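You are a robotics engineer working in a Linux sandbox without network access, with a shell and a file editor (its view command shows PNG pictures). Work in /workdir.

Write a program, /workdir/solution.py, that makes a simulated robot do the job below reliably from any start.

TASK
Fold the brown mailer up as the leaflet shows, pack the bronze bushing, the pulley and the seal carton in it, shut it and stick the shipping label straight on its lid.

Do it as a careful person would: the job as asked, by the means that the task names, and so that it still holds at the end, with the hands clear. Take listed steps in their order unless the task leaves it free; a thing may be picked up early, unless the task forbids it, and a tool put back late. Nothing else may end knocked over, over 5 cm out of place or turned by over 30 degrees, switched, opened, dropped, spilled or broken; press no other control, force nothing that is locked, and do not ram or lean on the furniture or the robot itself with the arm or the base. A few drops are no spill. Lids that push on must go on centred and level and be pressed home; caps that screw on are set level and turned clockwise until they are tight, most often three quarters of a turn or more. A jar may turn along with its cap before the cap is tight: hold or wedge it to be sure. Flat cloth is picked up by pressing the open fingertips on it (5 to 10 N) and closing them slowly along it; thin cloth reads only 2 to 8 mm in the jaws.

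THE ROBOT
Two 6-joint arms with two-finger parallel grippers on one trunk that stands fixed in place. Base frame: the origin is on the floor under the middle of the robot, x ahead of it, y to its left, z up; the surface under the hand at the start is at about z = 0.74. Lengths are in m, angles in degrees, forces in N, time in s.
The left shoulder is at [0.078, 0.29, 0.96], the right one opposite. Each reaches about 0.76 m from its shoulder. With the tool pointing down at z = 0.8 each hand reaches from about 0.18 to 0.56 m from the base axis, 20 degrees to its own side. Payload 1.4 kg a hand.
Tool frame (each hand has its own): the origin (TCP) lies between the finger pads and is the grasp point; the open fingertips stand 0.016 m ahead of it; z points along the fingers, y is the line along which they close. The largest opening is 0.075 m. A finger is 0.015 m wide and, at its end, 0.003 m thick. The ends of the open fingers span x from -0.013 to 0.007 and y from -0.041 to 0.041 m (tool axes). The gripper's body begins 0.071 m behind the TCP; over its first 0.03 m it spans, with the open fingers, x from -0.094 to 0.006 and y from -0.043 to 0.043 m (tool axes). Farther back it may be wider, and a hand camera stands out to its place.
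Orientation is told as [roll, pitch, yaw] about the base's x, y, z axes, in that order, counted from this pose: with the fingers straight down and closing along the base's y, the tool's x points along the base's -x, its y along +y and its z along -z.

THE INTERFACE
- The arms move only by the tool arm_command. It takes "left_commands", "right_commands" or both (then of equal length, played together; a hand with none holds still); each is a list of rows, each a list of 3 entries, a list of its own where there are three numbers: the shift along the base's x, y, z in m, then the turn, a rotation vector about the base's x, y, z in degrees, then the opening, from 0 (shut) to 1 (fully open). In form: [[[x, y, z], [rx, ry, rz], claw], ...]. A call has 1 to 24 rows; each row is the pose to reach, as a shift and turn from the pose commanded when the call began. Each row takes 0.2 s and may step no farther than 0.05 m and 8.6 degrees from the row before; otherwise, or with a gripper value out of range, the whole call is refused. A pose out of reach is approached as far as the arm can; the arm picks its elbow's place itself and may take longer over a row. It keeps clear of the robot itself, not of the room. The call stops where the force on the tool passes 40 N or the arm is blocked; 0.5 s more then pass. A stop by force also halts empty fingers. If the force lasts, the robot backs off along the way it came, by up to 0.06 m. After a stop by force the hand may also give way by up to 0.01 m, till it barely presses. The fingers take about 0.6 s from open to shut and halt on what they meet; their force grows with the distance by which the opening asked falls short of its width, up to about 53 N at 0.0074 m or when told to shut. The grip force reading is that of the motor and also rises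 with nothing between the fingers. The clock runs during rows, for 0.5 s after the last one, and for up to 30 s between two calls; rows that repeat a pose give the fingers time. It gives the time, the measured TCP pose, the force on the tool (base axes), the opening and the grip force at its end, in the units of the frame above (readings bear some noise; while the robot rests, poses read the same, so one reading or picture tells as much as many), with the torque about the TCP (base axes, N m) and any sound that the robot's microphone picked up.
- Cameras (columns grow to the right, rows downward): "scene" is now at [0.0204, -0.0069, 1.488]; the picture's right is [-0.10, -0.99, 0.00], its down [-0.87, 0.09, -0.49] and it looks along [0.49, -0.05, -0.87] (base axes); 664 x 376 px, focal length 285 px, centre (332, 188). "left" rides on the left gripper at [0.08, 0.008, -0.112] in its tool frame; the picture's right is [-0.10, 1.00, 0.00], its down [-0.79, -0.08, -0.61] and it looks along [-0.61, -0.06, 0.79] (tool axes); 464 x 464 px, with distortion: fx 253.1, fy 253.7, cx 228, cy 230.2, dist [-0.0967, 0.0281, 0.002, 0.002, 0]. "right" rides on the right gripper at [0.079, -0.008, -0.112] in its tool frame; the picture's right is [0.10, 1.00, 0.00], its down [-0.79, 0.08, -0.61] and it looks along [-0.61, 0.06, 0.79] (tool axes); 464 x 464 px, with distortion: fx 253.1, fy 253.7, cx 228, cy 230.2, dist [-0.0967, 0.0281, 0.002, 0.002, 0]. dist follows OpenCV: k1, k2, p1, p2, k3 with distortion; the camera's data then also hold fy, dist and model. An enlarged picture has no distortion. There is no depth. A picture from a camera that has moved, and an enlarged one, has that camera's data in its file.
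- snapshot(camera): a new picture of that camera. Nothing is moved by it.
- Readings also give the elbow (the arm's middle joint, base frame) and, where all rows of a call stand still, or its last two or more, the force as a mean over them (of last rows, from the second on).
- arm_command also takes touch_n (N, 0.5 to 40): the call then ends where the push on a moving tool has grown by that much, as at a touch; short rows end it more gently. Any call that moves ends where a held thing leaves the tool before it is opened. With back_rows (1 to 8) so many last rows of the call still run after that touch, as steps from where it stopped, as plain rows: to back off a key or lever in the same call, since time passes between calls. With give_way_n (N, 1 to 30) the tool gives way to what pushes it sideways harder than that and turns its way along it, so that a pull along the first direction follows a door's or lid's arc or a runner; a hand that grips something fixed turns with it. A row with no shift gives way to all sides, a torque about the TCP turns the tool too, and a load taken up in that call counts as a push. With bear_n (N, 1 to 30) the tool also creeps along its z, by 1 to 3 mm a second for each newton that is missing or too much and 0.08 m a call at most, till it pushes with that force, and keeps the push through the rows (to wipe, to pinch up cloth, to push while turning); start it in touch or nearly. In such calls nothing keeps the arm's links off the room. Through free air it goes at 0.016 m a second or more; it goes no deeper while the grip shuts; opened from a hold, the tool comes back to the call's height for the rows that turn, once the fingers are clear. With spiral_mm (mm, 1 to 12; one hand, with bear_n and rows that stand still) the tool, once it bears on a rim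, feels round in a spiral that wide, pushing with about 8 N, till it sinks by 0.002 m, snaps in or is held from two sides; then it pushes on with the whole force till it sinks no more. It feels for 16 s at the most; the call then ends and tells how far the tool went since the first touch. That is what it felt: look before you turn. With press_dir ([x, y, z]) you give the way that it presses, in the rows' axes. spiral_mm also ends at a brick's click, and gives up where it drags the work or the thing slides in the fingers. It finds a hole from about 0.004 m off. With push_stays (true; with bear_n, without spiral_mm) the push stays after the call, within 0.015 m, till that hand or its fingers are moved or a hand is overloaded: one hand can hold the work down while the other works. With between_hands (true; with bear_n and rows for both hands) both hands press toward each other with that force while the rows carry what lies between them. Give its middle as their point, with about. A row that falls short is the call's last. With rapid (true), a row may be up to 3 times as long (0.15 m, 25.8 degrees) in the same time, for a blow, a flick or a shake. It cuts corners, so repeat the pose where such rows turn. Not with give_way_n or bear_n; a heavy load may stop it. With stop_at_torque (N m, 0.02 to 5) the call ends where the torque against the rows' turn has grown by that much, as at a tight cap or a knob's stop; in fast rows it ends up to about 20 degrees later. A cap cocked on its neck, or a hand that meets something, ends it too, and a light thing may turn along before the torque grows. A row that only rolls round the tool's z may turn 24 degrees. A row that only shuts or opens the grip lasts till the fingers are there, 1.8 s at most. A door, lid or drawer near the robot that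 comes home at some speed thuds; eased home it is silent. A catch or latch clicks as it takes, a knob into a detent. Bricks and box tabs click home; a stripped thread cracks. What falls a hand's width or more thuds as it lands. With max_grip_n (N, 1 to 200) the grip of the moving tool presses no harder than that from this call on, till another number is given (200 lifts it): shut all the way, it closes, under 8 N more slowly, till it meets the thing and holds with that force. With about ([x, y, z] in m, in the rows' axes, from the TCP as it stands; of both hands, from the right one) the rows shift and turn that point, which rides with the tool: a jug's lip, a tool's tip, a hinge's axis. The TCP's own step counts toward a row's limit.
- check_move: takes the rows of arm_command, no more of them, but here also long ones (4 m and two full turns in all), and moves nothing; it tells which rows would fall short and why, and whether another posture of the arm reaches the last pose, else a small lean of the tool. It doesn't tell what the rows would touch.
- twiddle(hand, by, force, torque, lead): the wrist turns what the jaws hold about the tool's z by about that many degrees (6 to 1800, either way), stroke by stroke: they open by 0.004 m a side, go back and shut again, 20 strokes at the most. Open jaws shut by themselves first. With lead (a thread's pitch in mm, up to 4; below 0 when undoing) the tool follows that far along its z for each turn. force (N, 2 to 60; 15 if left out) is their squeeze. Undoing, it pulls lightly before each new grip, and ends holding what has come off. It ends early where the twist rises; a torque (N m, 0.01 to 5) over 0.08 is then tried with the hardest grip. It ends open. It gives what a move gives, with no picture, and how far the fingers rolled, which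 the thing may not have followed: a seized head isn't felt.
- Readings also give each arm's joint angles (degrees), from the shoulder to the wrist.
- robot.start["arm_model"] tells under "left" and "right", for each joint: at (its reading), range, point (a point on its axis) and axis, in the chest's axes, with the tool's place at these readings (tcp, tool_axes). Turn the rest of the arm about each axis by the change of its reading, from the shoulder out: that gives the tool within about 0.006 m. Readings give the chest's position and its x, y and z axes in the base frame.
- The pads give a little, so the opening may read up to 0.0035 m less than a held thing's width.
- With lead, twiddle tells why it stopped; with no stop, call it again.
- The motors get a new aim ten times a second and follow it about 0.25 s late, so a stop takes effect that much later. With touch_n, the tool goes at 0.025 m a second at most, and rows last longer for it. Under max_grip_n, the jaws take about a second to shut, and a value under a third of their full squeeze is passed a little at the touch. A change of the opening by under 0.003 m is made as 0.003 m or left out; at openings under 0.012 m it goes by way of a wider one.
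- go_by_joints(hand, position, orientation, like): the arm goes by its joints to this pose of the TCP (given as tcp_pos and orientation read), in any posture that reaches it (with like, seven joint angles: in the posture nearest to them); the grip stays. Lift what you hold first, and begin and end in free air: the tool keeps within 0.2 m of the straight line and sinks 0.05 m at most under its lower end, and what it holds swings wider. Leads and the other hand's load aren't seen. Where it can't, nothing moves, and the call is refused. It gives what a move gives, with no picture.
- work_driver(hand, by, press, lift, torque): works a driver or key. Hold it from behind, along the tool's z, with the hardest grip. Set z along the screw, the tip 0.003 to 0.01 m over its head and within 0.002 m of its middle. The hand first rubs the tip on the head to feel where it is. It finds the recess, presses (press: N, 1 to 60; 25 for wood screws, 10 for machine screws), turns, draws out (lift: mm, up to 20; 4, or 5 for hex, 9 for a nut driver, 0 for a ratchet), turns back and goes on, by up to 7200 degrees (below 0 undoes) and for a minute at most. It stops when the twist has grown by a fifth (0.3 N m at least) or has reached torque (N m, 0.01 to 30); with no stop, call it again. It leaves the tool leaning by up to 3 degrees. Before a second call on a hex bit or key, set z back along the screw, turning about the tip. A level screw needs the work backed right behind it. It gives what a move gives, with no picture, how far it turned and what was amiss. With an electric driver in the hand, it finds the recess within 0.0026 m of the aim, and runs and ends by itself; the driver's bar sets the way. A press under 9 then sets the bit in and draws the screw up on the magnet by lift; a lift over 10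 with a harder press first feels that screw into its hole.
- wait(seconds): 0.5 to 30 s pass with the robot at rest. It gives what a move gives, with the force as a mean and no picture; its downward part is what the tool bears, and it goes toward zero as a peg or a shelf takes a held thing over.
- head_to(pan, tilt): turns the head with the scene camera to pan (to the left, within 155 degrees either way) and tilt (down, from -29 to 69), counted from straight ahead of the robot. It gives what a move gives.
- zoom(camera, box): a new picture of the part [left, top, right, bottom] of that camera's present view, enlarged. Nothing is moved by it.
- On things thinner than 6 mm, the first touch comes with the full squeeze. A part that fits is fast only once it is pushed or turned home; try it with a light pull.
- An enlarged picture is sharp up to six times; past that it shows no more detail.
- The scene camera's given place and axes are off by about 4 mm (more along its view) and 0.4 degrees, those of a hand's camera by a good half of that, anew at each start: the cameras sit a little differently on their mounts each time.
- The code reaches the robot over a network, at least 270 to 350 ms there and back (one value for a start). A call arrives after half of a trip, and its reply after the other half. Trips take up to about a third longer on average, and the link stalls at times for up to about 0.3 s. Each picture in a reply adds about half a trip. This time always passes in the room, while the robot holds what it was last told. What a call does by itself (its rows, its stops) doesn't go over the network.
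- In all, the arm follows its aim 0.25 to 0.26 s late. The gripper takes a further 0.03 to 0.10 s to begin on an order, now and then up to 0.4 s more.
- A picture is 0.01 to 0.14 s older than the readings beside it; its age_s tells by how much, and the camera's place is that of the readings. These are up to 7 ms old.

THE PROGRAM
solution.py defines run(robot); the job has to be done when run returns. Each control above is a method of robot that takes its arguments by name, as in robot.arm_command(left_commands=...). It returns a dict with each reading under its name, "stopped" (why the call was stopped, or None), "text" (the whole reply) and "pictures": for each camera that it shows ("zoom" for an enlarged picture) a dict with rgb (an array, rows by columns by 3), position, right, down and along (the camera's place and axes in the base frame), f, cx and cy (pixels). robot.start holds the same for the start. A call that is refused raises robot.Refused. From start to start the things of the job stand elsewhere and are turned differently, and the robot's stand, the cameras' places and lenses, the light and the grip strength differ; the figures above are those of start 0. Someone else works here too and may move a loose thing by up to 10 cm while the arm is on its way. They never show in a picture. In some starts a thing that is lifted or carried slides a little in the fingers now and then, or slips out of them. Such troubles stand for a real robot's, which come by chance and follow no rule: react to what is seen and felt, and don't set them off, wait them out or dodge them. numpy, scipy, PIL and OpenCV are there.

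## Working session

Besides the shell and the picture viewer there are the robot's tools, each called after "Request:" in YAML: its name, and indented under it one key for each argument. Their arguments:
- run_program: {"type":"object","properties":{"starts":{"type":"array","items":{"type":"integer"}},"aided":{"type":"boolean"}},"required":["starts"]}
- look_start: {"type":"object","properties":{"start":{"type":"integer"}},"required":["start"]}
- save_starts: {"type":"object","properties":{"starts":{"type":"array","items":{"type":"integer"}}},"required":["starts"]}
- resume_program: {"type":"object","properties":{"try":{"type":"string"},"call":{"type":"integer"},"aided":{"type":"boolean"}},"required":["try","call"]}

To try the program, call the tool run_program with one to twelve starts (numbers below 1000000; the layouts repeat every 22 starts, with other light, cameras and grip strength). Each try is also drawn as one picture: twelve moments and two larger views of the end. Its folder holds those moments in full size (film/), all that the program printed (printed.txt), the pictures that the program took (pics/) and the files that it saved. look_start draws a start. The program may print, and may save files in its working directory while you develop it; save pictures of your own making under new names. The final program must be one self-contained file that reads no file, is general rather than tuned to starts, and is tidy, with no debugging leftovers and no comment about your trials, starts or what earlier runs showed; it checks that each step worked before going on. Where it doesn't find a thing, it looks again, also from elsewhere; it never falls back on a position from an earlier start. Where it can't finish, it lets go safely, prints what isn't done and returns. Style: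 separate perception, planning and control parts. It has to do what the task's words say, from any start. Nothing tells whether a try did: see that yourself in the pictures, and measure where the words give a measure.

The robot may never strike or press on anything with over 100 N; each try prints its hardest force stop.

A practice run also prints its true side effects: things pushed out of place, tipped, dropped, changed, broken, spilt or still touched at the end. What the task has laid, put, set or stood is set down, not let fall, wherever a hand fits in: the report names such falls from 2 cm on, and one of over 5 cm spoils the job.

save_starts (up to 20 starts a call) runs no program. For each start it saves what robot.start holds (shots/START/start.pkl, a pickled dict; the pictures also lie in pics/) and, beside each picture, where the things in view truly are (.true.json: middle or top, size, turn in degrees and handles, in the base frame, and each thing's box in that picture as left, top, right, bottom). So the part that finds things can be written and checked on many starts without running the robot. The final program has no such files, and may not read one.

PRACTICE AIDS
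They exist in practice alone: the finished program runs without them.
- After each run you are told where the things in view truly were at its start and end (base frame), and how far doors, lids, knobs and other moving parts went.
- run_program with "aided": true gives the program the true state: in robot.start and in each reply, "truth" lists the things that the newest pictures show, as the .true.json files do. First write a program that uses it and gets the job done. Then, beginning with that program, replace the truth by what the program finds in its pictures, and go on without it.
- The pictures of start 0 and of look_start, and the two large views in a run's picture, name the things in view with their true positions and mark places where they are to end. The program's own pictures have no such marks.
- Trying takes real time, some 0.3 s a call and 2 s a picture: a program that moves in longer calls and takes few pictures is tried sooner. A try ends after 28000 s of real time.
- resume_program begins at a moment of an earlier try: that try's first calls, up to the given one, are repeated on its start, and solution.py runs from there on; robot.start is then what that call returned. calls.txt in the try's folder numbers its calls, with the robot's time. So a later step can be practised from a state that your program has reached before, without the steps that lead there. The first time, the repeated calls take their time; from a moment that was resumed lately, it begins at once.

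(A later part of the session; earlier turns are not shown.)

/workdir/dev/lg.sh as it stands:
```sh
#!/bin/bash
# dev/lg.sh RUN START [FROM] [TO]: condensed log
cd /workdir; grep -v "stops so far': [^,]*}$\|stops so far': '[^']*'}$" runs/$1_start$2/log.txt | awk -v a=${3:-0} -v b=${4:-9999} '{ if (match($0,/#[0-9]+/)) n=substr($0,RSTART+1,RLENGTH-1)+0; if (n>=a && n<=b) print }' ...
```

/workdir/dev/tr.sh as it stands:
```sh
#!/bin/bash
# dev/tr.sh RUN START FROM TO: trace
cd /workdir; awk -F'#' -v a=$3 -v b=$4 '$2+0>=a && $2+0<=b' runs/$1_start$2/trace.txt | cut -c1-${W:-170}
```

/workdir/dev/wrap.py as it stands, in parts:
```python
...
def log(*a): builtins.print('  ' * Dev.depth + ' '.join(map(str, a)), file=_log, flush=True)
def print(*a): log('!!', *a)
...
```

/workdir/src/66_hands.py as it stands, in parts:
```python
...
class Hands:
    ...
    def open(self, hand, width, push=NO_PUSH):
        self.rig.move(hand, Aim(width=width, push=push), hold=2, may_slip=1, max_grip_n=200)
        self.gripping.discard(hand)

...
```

```bash
cd /workdir && sed -n '/^def ear_touches/,/^def nudge_touches/p' src/64_folds.py; sed -n '/^def touch_on/,/^class Pinch/p' src/64_folds.py; for s in 3 18 6; do n=$(grep -B6 "Trouble with the left front ear" runs/109_start$s/log.txt | grep "> the left front ear" | sed 's/.*#\([0-9]*\).*/\1/' | head -1); echo "--- $s $n"; dev/lg.sh 109 $s $((n-1)) $((n+50)) | cut -c1-160; done; n=$(grep -B6 "Trouble with the left front ear" runs/109_start3/log.txt | grep "> the left front ear" | sed 's/.*#\([0-9]*\).*/\1/' | head -1); dev/tr.sh 109 3 $n $((n+45)) | cut -c1-130
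```

```text
def ear_touches(mailer, side, end):
    """Entry and fold of an ear."""
    ear, wall = f"{side} {end} ear", end + " wall"
    start, upright = mailer.angles[ear], mailer.angles[wall]
    low = 12 if end == "front" else 17  # a higher push would tip the light front wall over till the ear scrapes

    def spot(out, up):
        return SIGN[side] * (90 + out), SIGN[end] * (BOTTOM_Y + up)

    first, second = (
        touch_on(mailer, ear, spot(out, low + 2 * (end == "front")), {ear: start - behind}, 0.0, [{}, {ear: start - give, wall: upright - 4}])
        for behind, out, give in ((38, 50, 10), (22, 42, 0))
    )
    fold = [second]
    for angle in np.linspace(start - 4, 168, int((168 - start) / 15) + 2):
        ahead = {ear: angle + np.interp(angle, [0, 70], [25, 0])}
        swayed = {**ahead, wall: np.interp(angle, [0, 50, 110, 150], [upright, 93, 93, 78])}
        force = (0.45 * max(angle, 0) + 6) / 36 * (angle > start)
        place = spot(36, np.interp(angle, [5, 55, 90, 150], [low, 24, 30, 20]))
        fold.append(touch_on(mailer, ear, place, {ear: angle}, force, [ahead, swayed] if angle > 0 else [ahead]))
    return [coming_to(first), fold]


ROLL_Y = -22


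def side_chain(side, outer, top, inner):
    return {side + " outer wall": outer, side + " wall top": top, side + " inner wall": inner}


def rolled_side(side):
    return {**side_chain(side, 90, 82, 98), side + " front ear": 90, side + " back ear": 90}


def roll_touches(planner, mailer, side):
    """Entry under the side's bent end, and the lift that stands the side up with its end hooked inward."""
    sign, inner = SIGN[side], side + " inner wall"
    inward, outer = mailer.way(-sign, 0, 0), mailer.angles[side + " outer wall"]
    bent = mailer.angles[inner] + mailer.angles[side + " wall top"]
    lift = []
    for *folds, spot in ((6, 2, bent + 8, 45), (14, 4, bent + 10, 45), (24, 7, 30, 44), (36, 10, 32, 41), (48, 12, 34, 37),
                         (60, 14, 36, 32), (70, 16, 36, 27), (80, 19, 36, 22), (88, 22, 36, 18)):
        if folds[0] > min(outer, 75) + 3:
            shape = side_chain(side, *folds[:2], folds[2] + np.interp(folds[0], [6, 40], [20, 0]))
            lift.append(touch_on(mailer, inner, (sign * (163 + spot), ROLL_Y), side_chain(side, *folds), 40 / spot, [shape]))
    if outer < 8:
        edge, sloping = 163 + 62.6 * cos(bent), ATTITUDES[ATTITUDES[:, :, 2] @ inward > sin(30)]
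        entry = coming_to(Touch(mailer.at(sign * (edge + 10), ROLL_Y, 7), [mailer], inward, attitudes=sloping), 0.05)[::2]
        under = mailer.at(sign * (edge - np.interp(bent, [12, 25], [5, 13])), ROLL_Y, 7)
        lift = [Touch(under, [mailer.folded(side_chain(side, 0, 0, bent + 8))], inward)] + lift
        lift[:4] = [touch._replace(attitudes=sloping) for touch in lift[:4]]
    else:
        first = touch_on(mailer, inner, (sign * 198, ROLL_Y), {})
        entry = coming_to(first._replace(place=first.place - 0.012 * first.toward), 0.05)[::2]
        lift = [first] + lift
    lift[-1] = lift[-1]._replace(attitudes=astride_attitudes(planner, mailer, side))
    return [entry, lift]


def astride_attitudes(planner, mailer, side):
    """The attitudes in which the jaws fit over a rolled side wall."""
    astride = np.array([mailer.tool((0, -sin(lean), cos(lean)), (0, camera, 0)) for lean in (0, 7, 14) for camera in (-1, 1)])
    tips = np.tile(mailer.at(SIGN[side] * 90, ROLL_Y, 24), (len(astride), 1))
    costs = planner.costs(side, tips, astride, 0.016, [mailer.folded(rolled_side(side))], planner.idle(other(side)))[0]
    return astride[costs <= costs.min() + 2]


def astride_touches(planner, mailer, side):
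    """No entry and no lift, but a place over a side wall that is rolled already."""
    return [[], [Touch(mailer.at(SIGN[side] * 90, ROLL_Y, 90), [mailer], attitudes=astride_attitudes(planner, mailer, side))]]


def roll_jaws(mailer, side, last):
    """From the lift's last aim: opening over the hooked end, pressing it level, and taking it down inside."""
    sign = SIGN[side]

    def jaws(inner, height, outer, inward=0.0, down=0.0):
        return Aim(mailer.at(sign * (inner + outer) / 2, ROLL_Y, height), last.axes, (outer - inner) * MM, mailer.way(-sign * inward, 0, -down))

    x, _, z = (last.tip - mailer.origin) @ mailer.axes / MM * [sign, 1, 1]
    over = [jaws(x, z, x + width, 1.5, 2) for width in (12, 24, 36)]
    level = [jaws(78, 76, 112, 1.5, 4), jaws(78, 69, 112, 1.5, 5), jaws(77, 62, 112, 1.5, 5)]
    down = [jaws(72, 54, 110, 0, 3), jaws(68, 44, 108, 0, 2), jaws(68, 30, 104, 0, 2), jaws(68, 18, 101, 0, 2), jaws(68, 9, 100, 0, 3), jaws(72, 8, 100, 0, 2)]
    return over, level, down, [jaws(74, 95, 104)]


def rehook(mailer, side, axes):
    """Tilted jaws that come astride a side which has sprung open again, and stand it up."""
    sign, outer, aims = SIGN[side], side + " outer wall", []
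    for angle, tilt in [(angle, 118 - angle) for angle in np.linspace(min(mailer.angles[outer], 90) - 8, 89, 4)] + [(89, 0)]:
        rotation = turn(mailer.way(0, sign, 0), tilt)
        place = mailer.folded({outer: angle}).on_panel(outer, sign * 146, ROLL_Y, -1.4)
        aims.append(Aim(place + rotation @ mailer.way(-sign * 0.018, 0, 0), rotation @ axes, 0.036))
    return aims


def wall_grip(mailer, x, camera, lean, push=NO_PUSH):
    """Open jaws astride the front wall."""
    return Aim(mailer.at(x, -BOTTOM_Y, 40), mailer.tool((sin(lean), 0, cos(lean)), (camera, 0, 0)), 0.04, push)


def plan_shift(planner, mailer, stand):
    """The hand and the aims that take the mailer to a stand by its front wall."""
    swing, start = wrap(stand.yaw - mailer.yaw), mailer.folded({"front wall": 90})
    stages = [start.moved(mailer.origin[:2] + share * (stand[:2] - mailer.origin[:2]), mailer.yaw + share * swing)
              for share in np.linspace(0, 1, int(abs(swing) / 10) + 2)]
    sequences = [[wall_grip(stage, *way) for stage in stages] for way in itertools.product((-40, -25, 25, 40), (-1, 1), (-35, -20, 0, 20, 35))]
    options = []
    for hand in HANDS:
        cost, number = planner.choose(hand, sequences, [[stage] for stage in stages], planner.idle(other(hand)))
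        options.append((cost, hand, sequences[number]))
    return best_option(options)


def holder_room(planner, mailer, hand):
    """The least room that a hand needs to hold the front wall."""
    return planner.swept(hand, [wall_grip(mailer, SIGN[hand] * 45, SIGN[hand], SIGN[hand] * 36)])


def plan_wall_hold(planner, mailer, hand, others):
    """A grip on the front wall that keeps the box still while the other hand works at the lid."""
    force = 10.0 if mailer.at(0, -BOTTOM_Y, 0)[0] > planner.belief.table.front else 2.0
    grips = [wall_grip(mailer, SIGN[hand] * x, camera, SIGN[hand] * lean, -force * UP)
             for x, camera, lean in itertools.product((28, 45), (-1, 1), (0, 12, 24, 36))]
    cost, number = planner.choose(hand, [[grip._replace(width=0.03), clear_of(grip)] for grip in grips], [[mailer]] * 2, others)
    require_room(hand, cost, 600)
    return grips[number]


def twisting(flap, stages, pushes, spot, slant, camera):
    """Aims for jaws on a flap's edge: coming, turning it through stages, letting go."""
    aims = []
    for stage, push in zip(stages, pushes):
        rotation = stage.frames[flap][0]
        out, across = rotation @ [sin(slant), cos(slant), 0], rotation @ [cos(slant), -sin(slant), 0]
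        aims.append(Aim(stage.on_panel(flap, *spot), tool_axes(-out, camera * across), 0.006, push))
    first = aims[0]._replace(width=0.03)
    return [drawn_back(first, 0.04), first, *aims[1:]]


def plan_tuck(planner, mailer, hand, others, top=138):
    """The twist that over-bends the tuck flap against the lid."""
    tuck, lid = mailer.angles["tuck flap"], mailer.angles["lid"]
    stages = [mailer.folded({"tuck flap": tuck + share * (top - tuck), "lid": lid + min(1, 1.3 * share) * (-72 - lid)})
              for share in np.linspace(0, 1, 9)]
    pushes = [-stage.face("lid") * 0.5 * min(number, 5) for number, stage in enumerate(stages)] + [NO_PUSH]
    stages.append(mailer.folded({"tuck flap": 71, "lid": lid - 3}))
    sequences = [twisting("tuck flap", stages, pushes, (SIGN[hand] * x, 247.8), SIGN[hand] * slant, camera)
                 for x, slant, camera in itertools.product((-15, 0, 20), (30, 38, 45, 52, 60), (-1, 1))]
    cost, number = planner.choose(hand, sequences, [[stage] for stage in stages[:1] + stages], others)
    require_room(hand, cost)
    return sequences[number]


def plan_wing(planner, mailer, side, others, top=82):
    """The twist that gives a wing its first fold; a finger that pushed on the flat wing would bend the lid instead."""
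    wing, lid, options = side + " lid wing", mailer.angles["lid"], []
    for lean in np.arange(min(lid, -12), -3, 7):
        stages = [mailer.folded({wing: angle, "lid": lean}) for angle in (*np.linspace(mailer.angles[wing], top, 7), 41)]
        sequences = []
        for slant, camera in itertools.product((40, 50, 60, 70, 80), (-1, 1)):
            spot = SIGN[side] * (130 - 17 * sin(slant)), 188 - 17 * cos(slant)
            aims = twisting(wing, stages, [NO_PUSH] * len(stages), spot, SIGN[side] * slant, camera)
            to_wing = mailer.on_panel(wing, *spot) - aims[1].tip
            sequences.append([aim._replace(tip=aim.tip + to_wing) for aim in aims[:2]] + aims[2:])
        cost, number = planner.choose(side, sequences, [[mailer]] * 2 + [[stage] for stage in stages[1:]], others)
        options.append((cost + ((lean - lid) / 8) ** 2, side, sequences[number]))
    return best_option(options)[1]


def wing_touches(mailer, side):
    """Entry behind a half-folded wing, and the stroke that presses it flat on the lid, which sways and gives."""
    wing = side + " lid wing"
    start, lid, spot = mailer.angles[wing], mailer.angles["lid"], (SIGN[side] * 123, 164)
    first, second = (touch_on(mailer, wing, spot, {wing: start - behind}, shapes=[{}, {"lid": lid + 6}]) for behind in (30, 12))
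    fold = [second]
    for angle in [*np.linspace(start + 8, 135, 6), 150, 163, 172, 174]:
        sway = np.interp(angle, [start, start + 20, 105, 135, 150, 163, 172, 174], [lid, lid + 7, lid, lid - 7, *(min(lid - 12, -36) - np.array([0, 7, 14, 18]))])
        ahead = {wing: min(angle, 172), "lid": sway}
        fold.append(touch_on(mailer, wing, spot, ahead, (0.4 * angle + 30) / 41))
    return [coming_to(first), fold]


def astride(mailer, front, rear, camera, lean, push=NO_PUSH):
    """Jaws whose fingertips are at two places, one behind the other."""
    across = mailer.way(1, 0, 0)
    along = np.cross(unit(rear - front), across)
    axes = tool_axes(along * cos(lean) - across * sin(lean), camera * (across * cos(lean) + along * sin(lean)))
    return Aim((front + rear) / 2, axes, np.linalg.norm(rear - front), push)


def shutting(mailer):
    """The stages of shutting the lid: its shape, the places of the front and the rear fingertip, and their push.

    The front finger draws the lid over by its tuck flap, takes that afresh near its end and folds it till it has passed
    behind the front wall; then it lets go, and the rear finger presses the lid down.
    """
    lid, tuck, stages = mailer.angles["lid"], mailer.angles["tuck flap"], []

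    def add(lid, tuck, down_flap, off_flap, tuck_force, lid_force):
        shape = mailer.folded({"lid": lid, "tuck flap": tuck})
        front, rear = shape.on_panel("tuck flap", 0, 214.2 + down_flap, -1.4 - off_flap), shape.on_panel("lid", 0, 179, -1.4)
        if lid < 30:
            slope = np.interp(lid, [0, 30], [10, 0])
            rear = front + 0.058 * mailer.way(0, cos(slope), sin(slope))
        elif lid > 70:
            front = rear - 0.058 * mailer.way(0, cos(12), sin(12))
        stages.append((shape, front, rear, tuck_force * shape.face("tuck flap") + lid_force * shape.face("lid")))

    if lid < 20:
        add(lid, tuck, 24, 0, 0, 0)
        for angle, more, down_flap, force in ((-12, 0, 24, 0.3), (5, 3, 26, 0.5), (18, 8, 30, 1), (29, 12, 34, 1.5)):
            if angle > lid + 8:
                add(angle, tuck + more, down_flap, 0, force, 0)
        add(40, tuck + 10, 34, 0, 0.5, 1)
    landing, spring = max(lid, 46), np.interp(lid, [0, 45], [2, 0])
    add(landing, tuck, 38, 9, 0, spring)
    for share in (0, 1 / 3, 2 / 3, 1):
        add(landing + share * (48 - landing), tuck + 4 + share * (108 - tuck), 38, 0, 2.8 * share, spring)
    for stage in ((54, 117, 38, 0, 3, 2.5), (60, 117, 38, 0, 3, 3), (66, 113, 35, 0, 2.5, 3), (68, 105, 30, 13, 0, 3),
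                  (76, 100, 0, 0, 0, 4), (84, 95, 0, 0, 0, 5), (90, 90, 0, 0, 0, 8)):
        add(*stage)
    return stages


def plan_shut(planner, mailer):
    """The hand and the aims that swing the lid down while they steer the tuck flap in behind the front wall."""
    stages, ways = shutting(mailer), list(itertools.product((-1, 1), (-30, -20, -10, 0, 10, 20, 30)))
    sequences = [[astride(mailer, front, rear, *way, push) for _, front, rear, push in stages] for way in ways]
    sequences = [[drawn_back(aims[0], 0.04)._replace(push=NO_PUSH), *aims] for aims in sequences]
    loose = [[aim._replace(tip=aim.tip + 4 * MM * UP, width=aim.width + 4 * MM, push=NO_PUSH) for aim in aims] for aims in sequences]
    options = []
    for hand in HANDS:
        cost, number = planner.choose(hand, loose, [[stage[0]] for stage in stages[:1] + stages], planner.idle(other(hand)),
                                      np.array([(lean / 30) ** 2 for _, lean in ways]))
        options.append((cost, hand, sequences[number]))
    return best_option(options)


def backing_touches(mailer, hand):
    """Entry of a fingertip that stands behind the back wall, so that the box cannot slide away."""
    return [coming_to(Touch(mailer.at(SIGN[hand] * 25, BOTTOM_Y + 5, 35), [mailer], mailer.way(0, -1, 0)))]


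def press_touches(mailer):
    """Entry and push that press the nearly shut lid home."""
    lid = min(mailer.angles["lid"], 80)
    first = touch_on(mailer, "lid", (0, 200), {"lid": lid - 8}, shapes=[{}])
    push = [touch_on(mailer, "lid", (0, 200), {"lid": angle, "tuck flap": 182 - angle}, force) for angle, force in ((lid, 1), (84, 4), (90, 10))]
    return [coming_to(first, 0.04)[::2], push]


# ======================================================================================
# Planning: the parts and the label
# ======================================================================================

CLEAR_X, CLEAR_Y = 71.0, -40.0  # the wings and the tuck flap come down beyond these lines


class Carry(NamedTuple):
    take: Aim
    put: Aim
    width: float


def above(aim, height):
    """An aim some way up, half along the tool's lean, with the fingers left as they are."""
    return Aim(aim.tip + height * aim.axes[:, 2] * [0.5, 0.5, 1] / aim.axes[2, 2], aim.axes)


def plan_take(planner, name, width, headings):
    """The cost of the left hand's best grip on a part, as upright as it can be, and that grip."""
    place, grips, leans = planner.belief.things[name].place, [], np.array([0, 12, 20, 28, 36, 44, 50])
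    for lean, heading in itertools.product(leans, headings):
        axes = leaning((cos(heading), sin(heading)), lean, (cos(heading), sin(heading)))
        grips.append(Aim(place + 8 * MM * axes[:, 2] * [1, 1, 0] + (2 + 7 * sin(lean)) * MM * UP, axes, width + 0.025))
    cost, number = planner.choose("left", [[raised(aim, 3 * MM), drawn_back(aim, 0.08)] for aim in grips],
                                  [[planner.belief.mailer()]] * 2, None, np.repeat(leans / 8, len(headings)) ** 2)
    return cost, grips[number]


def plan_put(planner, name, take, places, width):
    """The cost and the aim of setting a part down at one of some places: narrow way along the box, maybe tilted on its rim."""
    mailer = planner.belief.mailer()
    body = (planner.belief.things[name].at(SHAPES[name]) - take.tip) @ take.axes
    tilts = np.degrees(np.arccos(np.clip(ATTITUDES[:, 2] @ take.axes[2], -1, 1)))
    puts, penalties = [], []
    for place, number in itertools.product(places, np.flatnonzero(tilts < 28)):
        points = body @ ATTITUDES[number].T
        puts.append(Aim(place - np.r_[points[:, :2].mean(0), points[:, 2].min()], ATTITUDES[number], width))
        penalties.append((tilts[number] / 10) ** 2 + (max(np.ptp(points @ mailer.axes[:, 0]) - 0.042, 0) / (2 * MM)) ** 2)
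    sequences = [[above(put, height)._replace(width=width) for height in (0.002, 0.04, 0.08)] for put in puts]
    cost, number = planner.choose("left", sequences, [[mailer]] * 3, None, np.array(penalties))
    return cost, puts[number]


def plan_carry(planner, name, places, opening):
    """How a part is taken and set down at one of some places."""
    yaw, options = planner.belief.things[name].yaw, []
    ways = [(0.04, (yaw, yaw + 180)), (0.05, (yaw - 90, yaw + 90))] if name == CARTON else [(np.ptp(SHAPES[name][:, 0]), range(0, 360, 15))]
    for width, headings in ways:
        take_cost, take = plan_take(planner, name, width, headings)
        put_cost, put = plan_put(planner, name, take, places, width + opening)
        options.append((take_cost + put_cost, "left", Carry(take, put, width)))
    return best_option(options)[1]


def outline_in(mailer, name, sighting):
    """The upper outline of a part in the mailer's frame, in mm."""
    shape = SHAPES[name]
    return (sighting.at(shape[shape[:, 2] > 0.01]) - mailer.origin) @ mailer.axes / MM


def is_inside(mailer, sighting):
    return (np.abs((sighting.place - mailer.origin) @ mailer.axes)[:2] < [0.08, 0.045]).all()


def way_from_flaps(mailer, name, sighting):
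    """How far a part in the box has to go, in mm of the box's frame, to be out of the way of the lid's flaps."""
    (left, front, _), (right, _, _) = (end(outline_in(mailer, name, sighting), axis=0) for end in (np.min, np.max))
    return np.array([max(-CLEAR_X - left, 0) + min(CLEAR_X - right, 0), max(CLEAR_Y - front, 0), 0])


def slots_for(belief, name):
    """Places in the box for a part: the carton in the middle, the round ones half way between it and the wings."""
    mailer, x = belief.mailer(), -5.0
    if name != CARTON:
        sign = 1 if name == PULLEY else -1
        edge = (sign * outline_in(mailer, CARTON, belief.things[CARTON])[:, 0]).max()
        x = sign * min((edge + CLEAR_X) / 2, CLEAR_X - 5 - np.hypot(*SHAPES[name][-1, :2]) / MM)
    return [mailer.at(x, y, 2.8) for y in (0, 5, 10, 15)]


def sliding_touches(mailer, sighting, way):
    """Entry and stroke of a fingertip that presses on a part in the box and draws it some way."""
    top = sighting.place + 0.017 * UP
    shift = mailer.way(*(way + 8 * unit(way))) * MM
    return [coming_to(Touch(top + 0.008 * UP, [mailer], -UP)), [Touch(top + share * shift, [mailer], -UP, 3.0) for share in (0, 0, 1)]]


LID_TOP = 66.0
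LABEL_X = 20.0  # the label's middle lies so far to the right on the lid
LABEL_STRIP = 70 / 3  # the label bends in about so many mm
LABEL_CORNER = 27.0  # it is held so far off its middle line, on the side toward which the fingers widen


def label_grip(label, along, free, skew, lean, camera):
    """The grip on a label's near corner when a line across it lies flat and some length of it rises to the fingertips."""
    slope = turn(UP, label.yaw) @ turn((1, 0, 0), lean - 90)
    axes = tool_axes(slope @ [sin(skew), cos(skew), 0], camera * slope @ [cos(skew), -sin(skew), 0])
    return Aim(label.at((-camera * LABEL_CORNER * MM, along * MM, 0)) - free * MM * slope[:, 1], axes, 0.03)


def peeling(label, skew, lean, camera):
    """Aims that take the corner standing out of the feeder, shut on it, roll it up from the side and lift the label off."""
    take = label_grip(label, -22, 0, skew, lean, camera)
    shut = label_grip(label, LABEL_STRIP - 35, 10, skew, lean, camera)._replace(width=0.0)
    pivot, roll = label.at((-camera * 13 * MM, 0, 0)), turn(turn(UP, label.yaw)[:, 1], camera * 22)
    rolled = Aim(pivot + roll @ (shut.tip - pivot), roll @ shut.axes, 0.0)
    return [drawn_back(take, 0.035), take, shut, rolled, raised(rolled, 0.014), raised(rolled, 0.028), raised(shut, 0.07)]


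def label_place(mailer):
    return Sighting(mailer.at(LABEL_X, 0, LID_TOP), mailer.yaw, 1.0)


def laying(mailer, skew, lean, camera):
    """Aims that lay the label on the lid from its far edge on."""
    return [label_grip(label_place(mailer), 35 - n * LABEL_STRIP, 57 - n * LABEL_STRIP, skew, lean, camera)._replace(width=0.0) for n in range(3)]


def slipping_off(mailer, last):
    """Aims that draw the opened fingers off the laid label's near edge."""
    return [last._replace(tip=last.tip + mailer.way(*way), width=0.012) for way in ((0, -0.03, 0.016), (0.03, -0.03, 0.04))]


def dabs(planner, mailer):
    """Aims with which the left fingertips press the label on all over."""
    places = [mailer.at(LABEL_X + x, y, LID_TOP) for x, y in ((0, 0), (24, 22), (24, -2), (24, -25), (0, -25), (-24, -25), (-24, -2), (-24, 22))]
    axes = planner.hold("left", places[1:2], 5, [mailer], None).axes
    return [Aim(tips_for(Touch(place, None, -UP), axes), axes, 0.0) for place in places]


def plan_label(planner, mailer):
    """The cost of the best way with the label, the aims that peel it off its feeder, and the skew, lean and camera side for laying it."""
    label, options, leans = planner.belief.things[LABEL], [], np.array([45, 52, 60])
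    planner.target = LABEL
    for skew, camera in itertools.product((0, -8, 8, -16, 16, -24, 24), (1, -1)):
        takes = [peeling(label, skew, lean, camera) for lean in leans]
        take_cost, take = planner.choose("right", takes, [[mailer]] * len(takes[0]), None, (leans - 45) / 10)
        lays = [[raised(aim, 6 * MM) for aim in laying(mailer, skew, lean, camera)] for lean in leans]
        lays = [aims + slipping_off(mailer, aims[-1]) for aims in lays]
        lay_cost, lay = planner.choose("right", lays, [[mailer]] * 5, None, np.abs(leans - 52) / 10)
        options.append((min(take_cost + lay_cost + (skew / 12) ** 2, 1000), takes[take], (skew, leans[lay], camera)))
    planner.target = None
    return min(options, key=lambda option: option[0])


def swivelled(mailer, degrees):
    """The shut box after a push near the right end of its front wall."""
    pivot = mailer.at(-35, 0, 0)
    return mailer.moved((pivot + turn(UP, degrees) @ (mailer.origin - pivot))[:2], mailer.yaw + degrees)


def swivel_touches(mailer, degrees):
    """Entry and push that turn the shut box to the left."""

    def touch(angle, gap=0.0):
        shape = swivelled(mailer, angle)
        return Touch(shape.at(72, -BOTTOM_Y - 3 - gap, 35), [shape], shape.way(0, 1, 0))

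    return [coming_to(touch(0, 14)), [touch(angle) for angle in np.linspace(0, degrees, 4)]]
def touch_on(mailer, panel, spot, folds, force=0.0, shapes=None):
    """A touch on a panel's outer face when the mailer has some other folds; shapes are what to keep off."""
    shape = mailer.folded(folds)
    mailers = [shape] if shapes is None else [mailer.folded(other_folds) for other_folds in shapes]
    return Touch(shape.on_panel(panel, *spot, -1.4), mailers, shape.face(panel), force)


def coming_to(touch, far=0.07):
    """Touches that bring the tool along its length to a first one."""
    return [touch._replace(back=far * share, force=0.0) for share in (1, 0.65, 0.35, 0.15, 0)]


class Pinch(NamedTuple):
--- 3 
#0 == finding the mailer, the parts and the label (0 s)
table 0.225 0.690 (338,-2,-105)
#49 look p22 2s (338,-2,-105) d(-7,3,-0)  
#49 == laying out the blank (96 s)
#49 > setting the seal carton aside
  carry take lean 0 put tilt 0 z [0.0, 0.0, -1.0] x [-0.0, -1.0, 0.0]
--- 18 
#0 == finding the mailer, the parts and the label (0 s)
table 0.315 0.770 (447,17,-79)
--- 6 
#0 == finding the mailer, the parts and the label (0 s)
table 0.265 0.745 (545,21,80)
#49 look p22 1s (545,21,80) d(2,2,0)  
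#49 == laying out the blank (94 s)
#49 > setting the pulley aside
  carry take lean 28 put tilt 2 z [0.42, -0.24, -0.87] x [-0.8, 0.4, -0.5]
```

```bash
cd /workdir && for s in 3 18; do n=$(grep "> the left front ear" runs/109_start$s/log.txt | head -1 | sed 's/.*#\([0-9]*\).*/\1/'); echo "--- $s $n"; dev/lg.sh 109 $s $((n-1)) $((n+45)) | cut -c1-150 | grep -v "^ *\(carry\|pinch\|plan\|label\|table\)" | head -9; dev/tr.sh 109 $s $((n)) $((n+42)) | grep " l \[" | grep -v "\[-[34][0-9][0-9] " | cut -c1-120; done
```

```text
--- 3 269
#269 look p57 4s (408,130,-90) d(-8,3,0) lbe=97 
#269 > the left front ear
  #269 > easing the front wall
  #289 look p60 5s (405,129,-89) d(-7,3,0) fw=81 lfe=-41 l=-23 
!! Trouble with the left front ear: the left hand is held up
#311 look p63 5s (409,127,-92) d(-7,3,1) fw=96 lfe=5 tf=20 
#311 > the left front ear
  #311 > easing the front wall
#276 l [-64 -31 91] lag[1 6 5] F[1 -4 -1] w0  
#277 l [-57 -22 57] lag[1 -8 -3] F[0 -1 2] w0  
#278 l [-55 -15 51] lag[0 -16 -4] F[-1 0 3] w0  
#279 l [-54 -18 51] lag[-1 -13 -4] F[-1 -1 1] w0  
#280 l [-55 -25 53] lag[-1 -6 -6] F[0 0 2] w0  
#281 l [-57 -30 54] lag[1 -1 -8] F[-1 -1 1] w0  
#282 l [-56 -36 55] lag[1 -18 -7] F[-0 4 1] w0 (407,130,-90) bw=86
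#283 l [-53 -55 45] lag[-1 -18 -2] F[0 5 1] w0 (405,129,-89) fw=80 lfe=-41
#284 l [-55 -32 46] lag[-1 1 1] F[-0 -4 0] w0  bw=79
#285 l [-63 -22 105] lag[-2 -2 1] F[1 1 -1] w0  l=-23
#296 l [-93 -124 74] lag[0 5 2] F[-0 2 0] w0  
#297 l [-95 -107 19] lag[-0 1 -0] F[1 -0 1] w0  
#298 l [-95 -103 8] lag[0 -1 0] F[0 -0 1] w0  
#299 l [-117 -74 10] lag[-1 -1 -1] F[0 -3 2] w0  fw=85 lfe=-26
#300 l [-128 -52 15] lag[-2 5 2] F[-0 -3 1] w0  fw=88 lfe=4
#301 l [-118 -39 24] lag[3 12 5] F[-0 -5 2] w0  fw=94 lfe=35
#302 l [-98 -42 24] lag[11 24 7] F[-5 -4 2] w0 (410,127,-92) 
#303 l [-112 -42 94] lag[0 1 4] F[1 -0 -1] w0  fw=96 lfe=5
--- 18 277
#277 look p57 6s (393,138,-89) d(7,-3,-1) lbe=97 
#277 > the left front ear
  #277 > easing the front wall
  #294 look p60 8s (394,138,-89) d(6,-3,-1) fw=78 l=-21 
!! Trouble with the left front ear: the left hand is held up
#316 look p63 5s (395,138,-90) d(7,-4,-1) fw=96 lfe=5 
#316 > the left front ear
  #316 > easing the front wall
#283 l [-60 -22 99] lag[-1 -3 -3] F[0 -1 2] w0 (394,138,-89) 
#284 l [-56 -26 57] lag[2 -4 -2] F[-1 0 2] w0  
#285 l [-55 -32 47] lag[2 1 0] F[-1 -1 1] w0  
#286 l [-55 -33 44] lag[1 2 2] F[-1 -1 1] w0  
#287 l [-53 -32 44] lag[-1 2 3] F[-1 -1 1] w0  
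#288 l [-53 -54 46] lag[-0 1 1] F[-0 4 -2] w0  fw=78
#289 l [-51 -33 47] lag[-2 2 -0] F[-0 -4 1] w0  
#290 l [-59 -23 105] lag[-3 -1 0] F[0 -0 -2] w0  l=-21
#300 l [-92 -121 72] lag[1 1 1] F[1 2 -0] w0  
#301 l [-94 -111 15] lag[0 4 1] F[1 -0 1] w0  
#302 l [-94 -106 6] lag[-0 2 -0] F[-0 0 1] w0  
#303 l [-94 -105 6] lag[-0 1 -0] F[0 0 1] w0  
#304 l [-116 -78 8] lag[-1 2 -0] F[1 -2 1] w0  fw=82 lfe=-27
#305 l [-130 -54 16] lag[0 4 1] F[1 -3 0] w0  fw=92 lfe=2
#306 l [-118 -41 26] lag[3 13 4] F[-1 -3 0] w0  fw=95 lfe=30
#307 l [-96 -50 34] lag[9 29 -2] F[-6 -7 6] w0 (395,138,-90) fw=98 lfe=28 lO=-2
#308 l [-114 -38 105] lag[-1 1 -0] F[0 -0 -1] w0 (395,137,-90) fw=96 lfe=5 lO=0
```

```bash
cd /workdir && python3 - <<'E'
import re,glob,numpy as np
for f in sorted(glob.glob('runs/10[79]_*/log.txt')):
    last={}; out=[]
    for l in open(f):
        m=re.search(r'#(\d+) (hand|spot) (pulley|seal carton|bronze bushing|shipping label) p\d+ .*true \((-?\d+),(-?\d+),(\d+)',l)
        if not m: continue
        p=np.array([int(m[4]),int(m[5])]); n=int(m[1])
        if m[3] in last and np.abs(p-last[m[3]][0]).max()>4 and last[m[3]][1]!='hand' and m[3]!='shipping label': out.append('%s #%d->#%d %s->%s'%(m[3][-6:],last[m[3]][2],n,last[m[3]][0],p))
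        if m[3] in last and m[3]=='shipping label' and int(m[6])==815 and np.abs(p-last[m[3]][0]).max()>2: out.append('LABEL %s %s'%(last[m[3]][0],p))
        last[m[3]]=(p,m[2],n)
    box=None
    for l in open(f.replace('log','trace')):
        m=re.search(r'^#(\d+).*\((-?\d+),(-?\d+),(-?\d+)',l)
        if m:
            p=np.array([int(m[2]),int(m[3])])
            if box is not None and np.abs(p-box).max()>20 and not re.search(r'\[-?\d+ -?\d+ -?(\d|[1-5]\d)\] lag',l): out.append('BOX #%s %s->%s'%(m[1],box,p))
            box=p
    print(f.split('/')[1],'; '.join(out))
E
sed -n 1,200p dev/wrap.py | grep -n "def run" ; sed -n '/^def run/,$p' dev/wrap.py
```

```text
107_start10 BOX #785 [406  32]->[429  31]
107_start12 
107_start16 BOX #230 [354  74]->[375 127]
107_start19 
107_start3 
107_start5 BOX #182 [351  76]->[373 143]
107_start6 
107_start8 BOX #860 [426  22]->[450  -1]
109_start1 
109_start10 
109_start11 
109_start12 BOX #292 [358  79]->[400 136]
109_start15 
109_start16 carton #703->#756 [407  41]->[404  48]
109_start18 
109_start19 carton #798->#870 [406  37]->[404  42]
109_start21 
109_start3 carton #692->#746 [420  38]->[416  43]; BOX #215 [371  76]->[389 107]
109_start4 
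109_start6 
118:def run(robot):
def run(robot):
    if 'left_tcp_pos' not in robot.start: robot.start.update({k: v for k, v in pickle.load(open('/workdir/shots/0/start.pkl', 'rb')).items() if k != 'truth'})
    job = Dev.job = Job(Proxy(robot)); t = time.time()
    if 'RESUME' in globals(): restore_state(job, RESUME)
    try:
        if 'experiment' in globals() and experiment(job): return
        for Dev.step, (name, step) in list(enumerate(job.steps()))[Dev.step:LAST + 1]:
            mark(); log('#%d == %s (%.0f s)' % (Dev.n, name, time.time() - t)); step()
        log('FINISHED'); mark()
    except Failure as e: Dev.depth = 0; log('FAILED', e)
    except Exception: Dev.depth = 0; log('CRASH', traceback.format_exc()[-900:])
    finally:
        pickle.dump(Dev.views, open('views.pkl', 'wb')); pickle.dump(Dev.marks, open('marks.pkl', 'wb')); log('calls', Dev.n, 'real %.0f s' % (time.time() - t))
```

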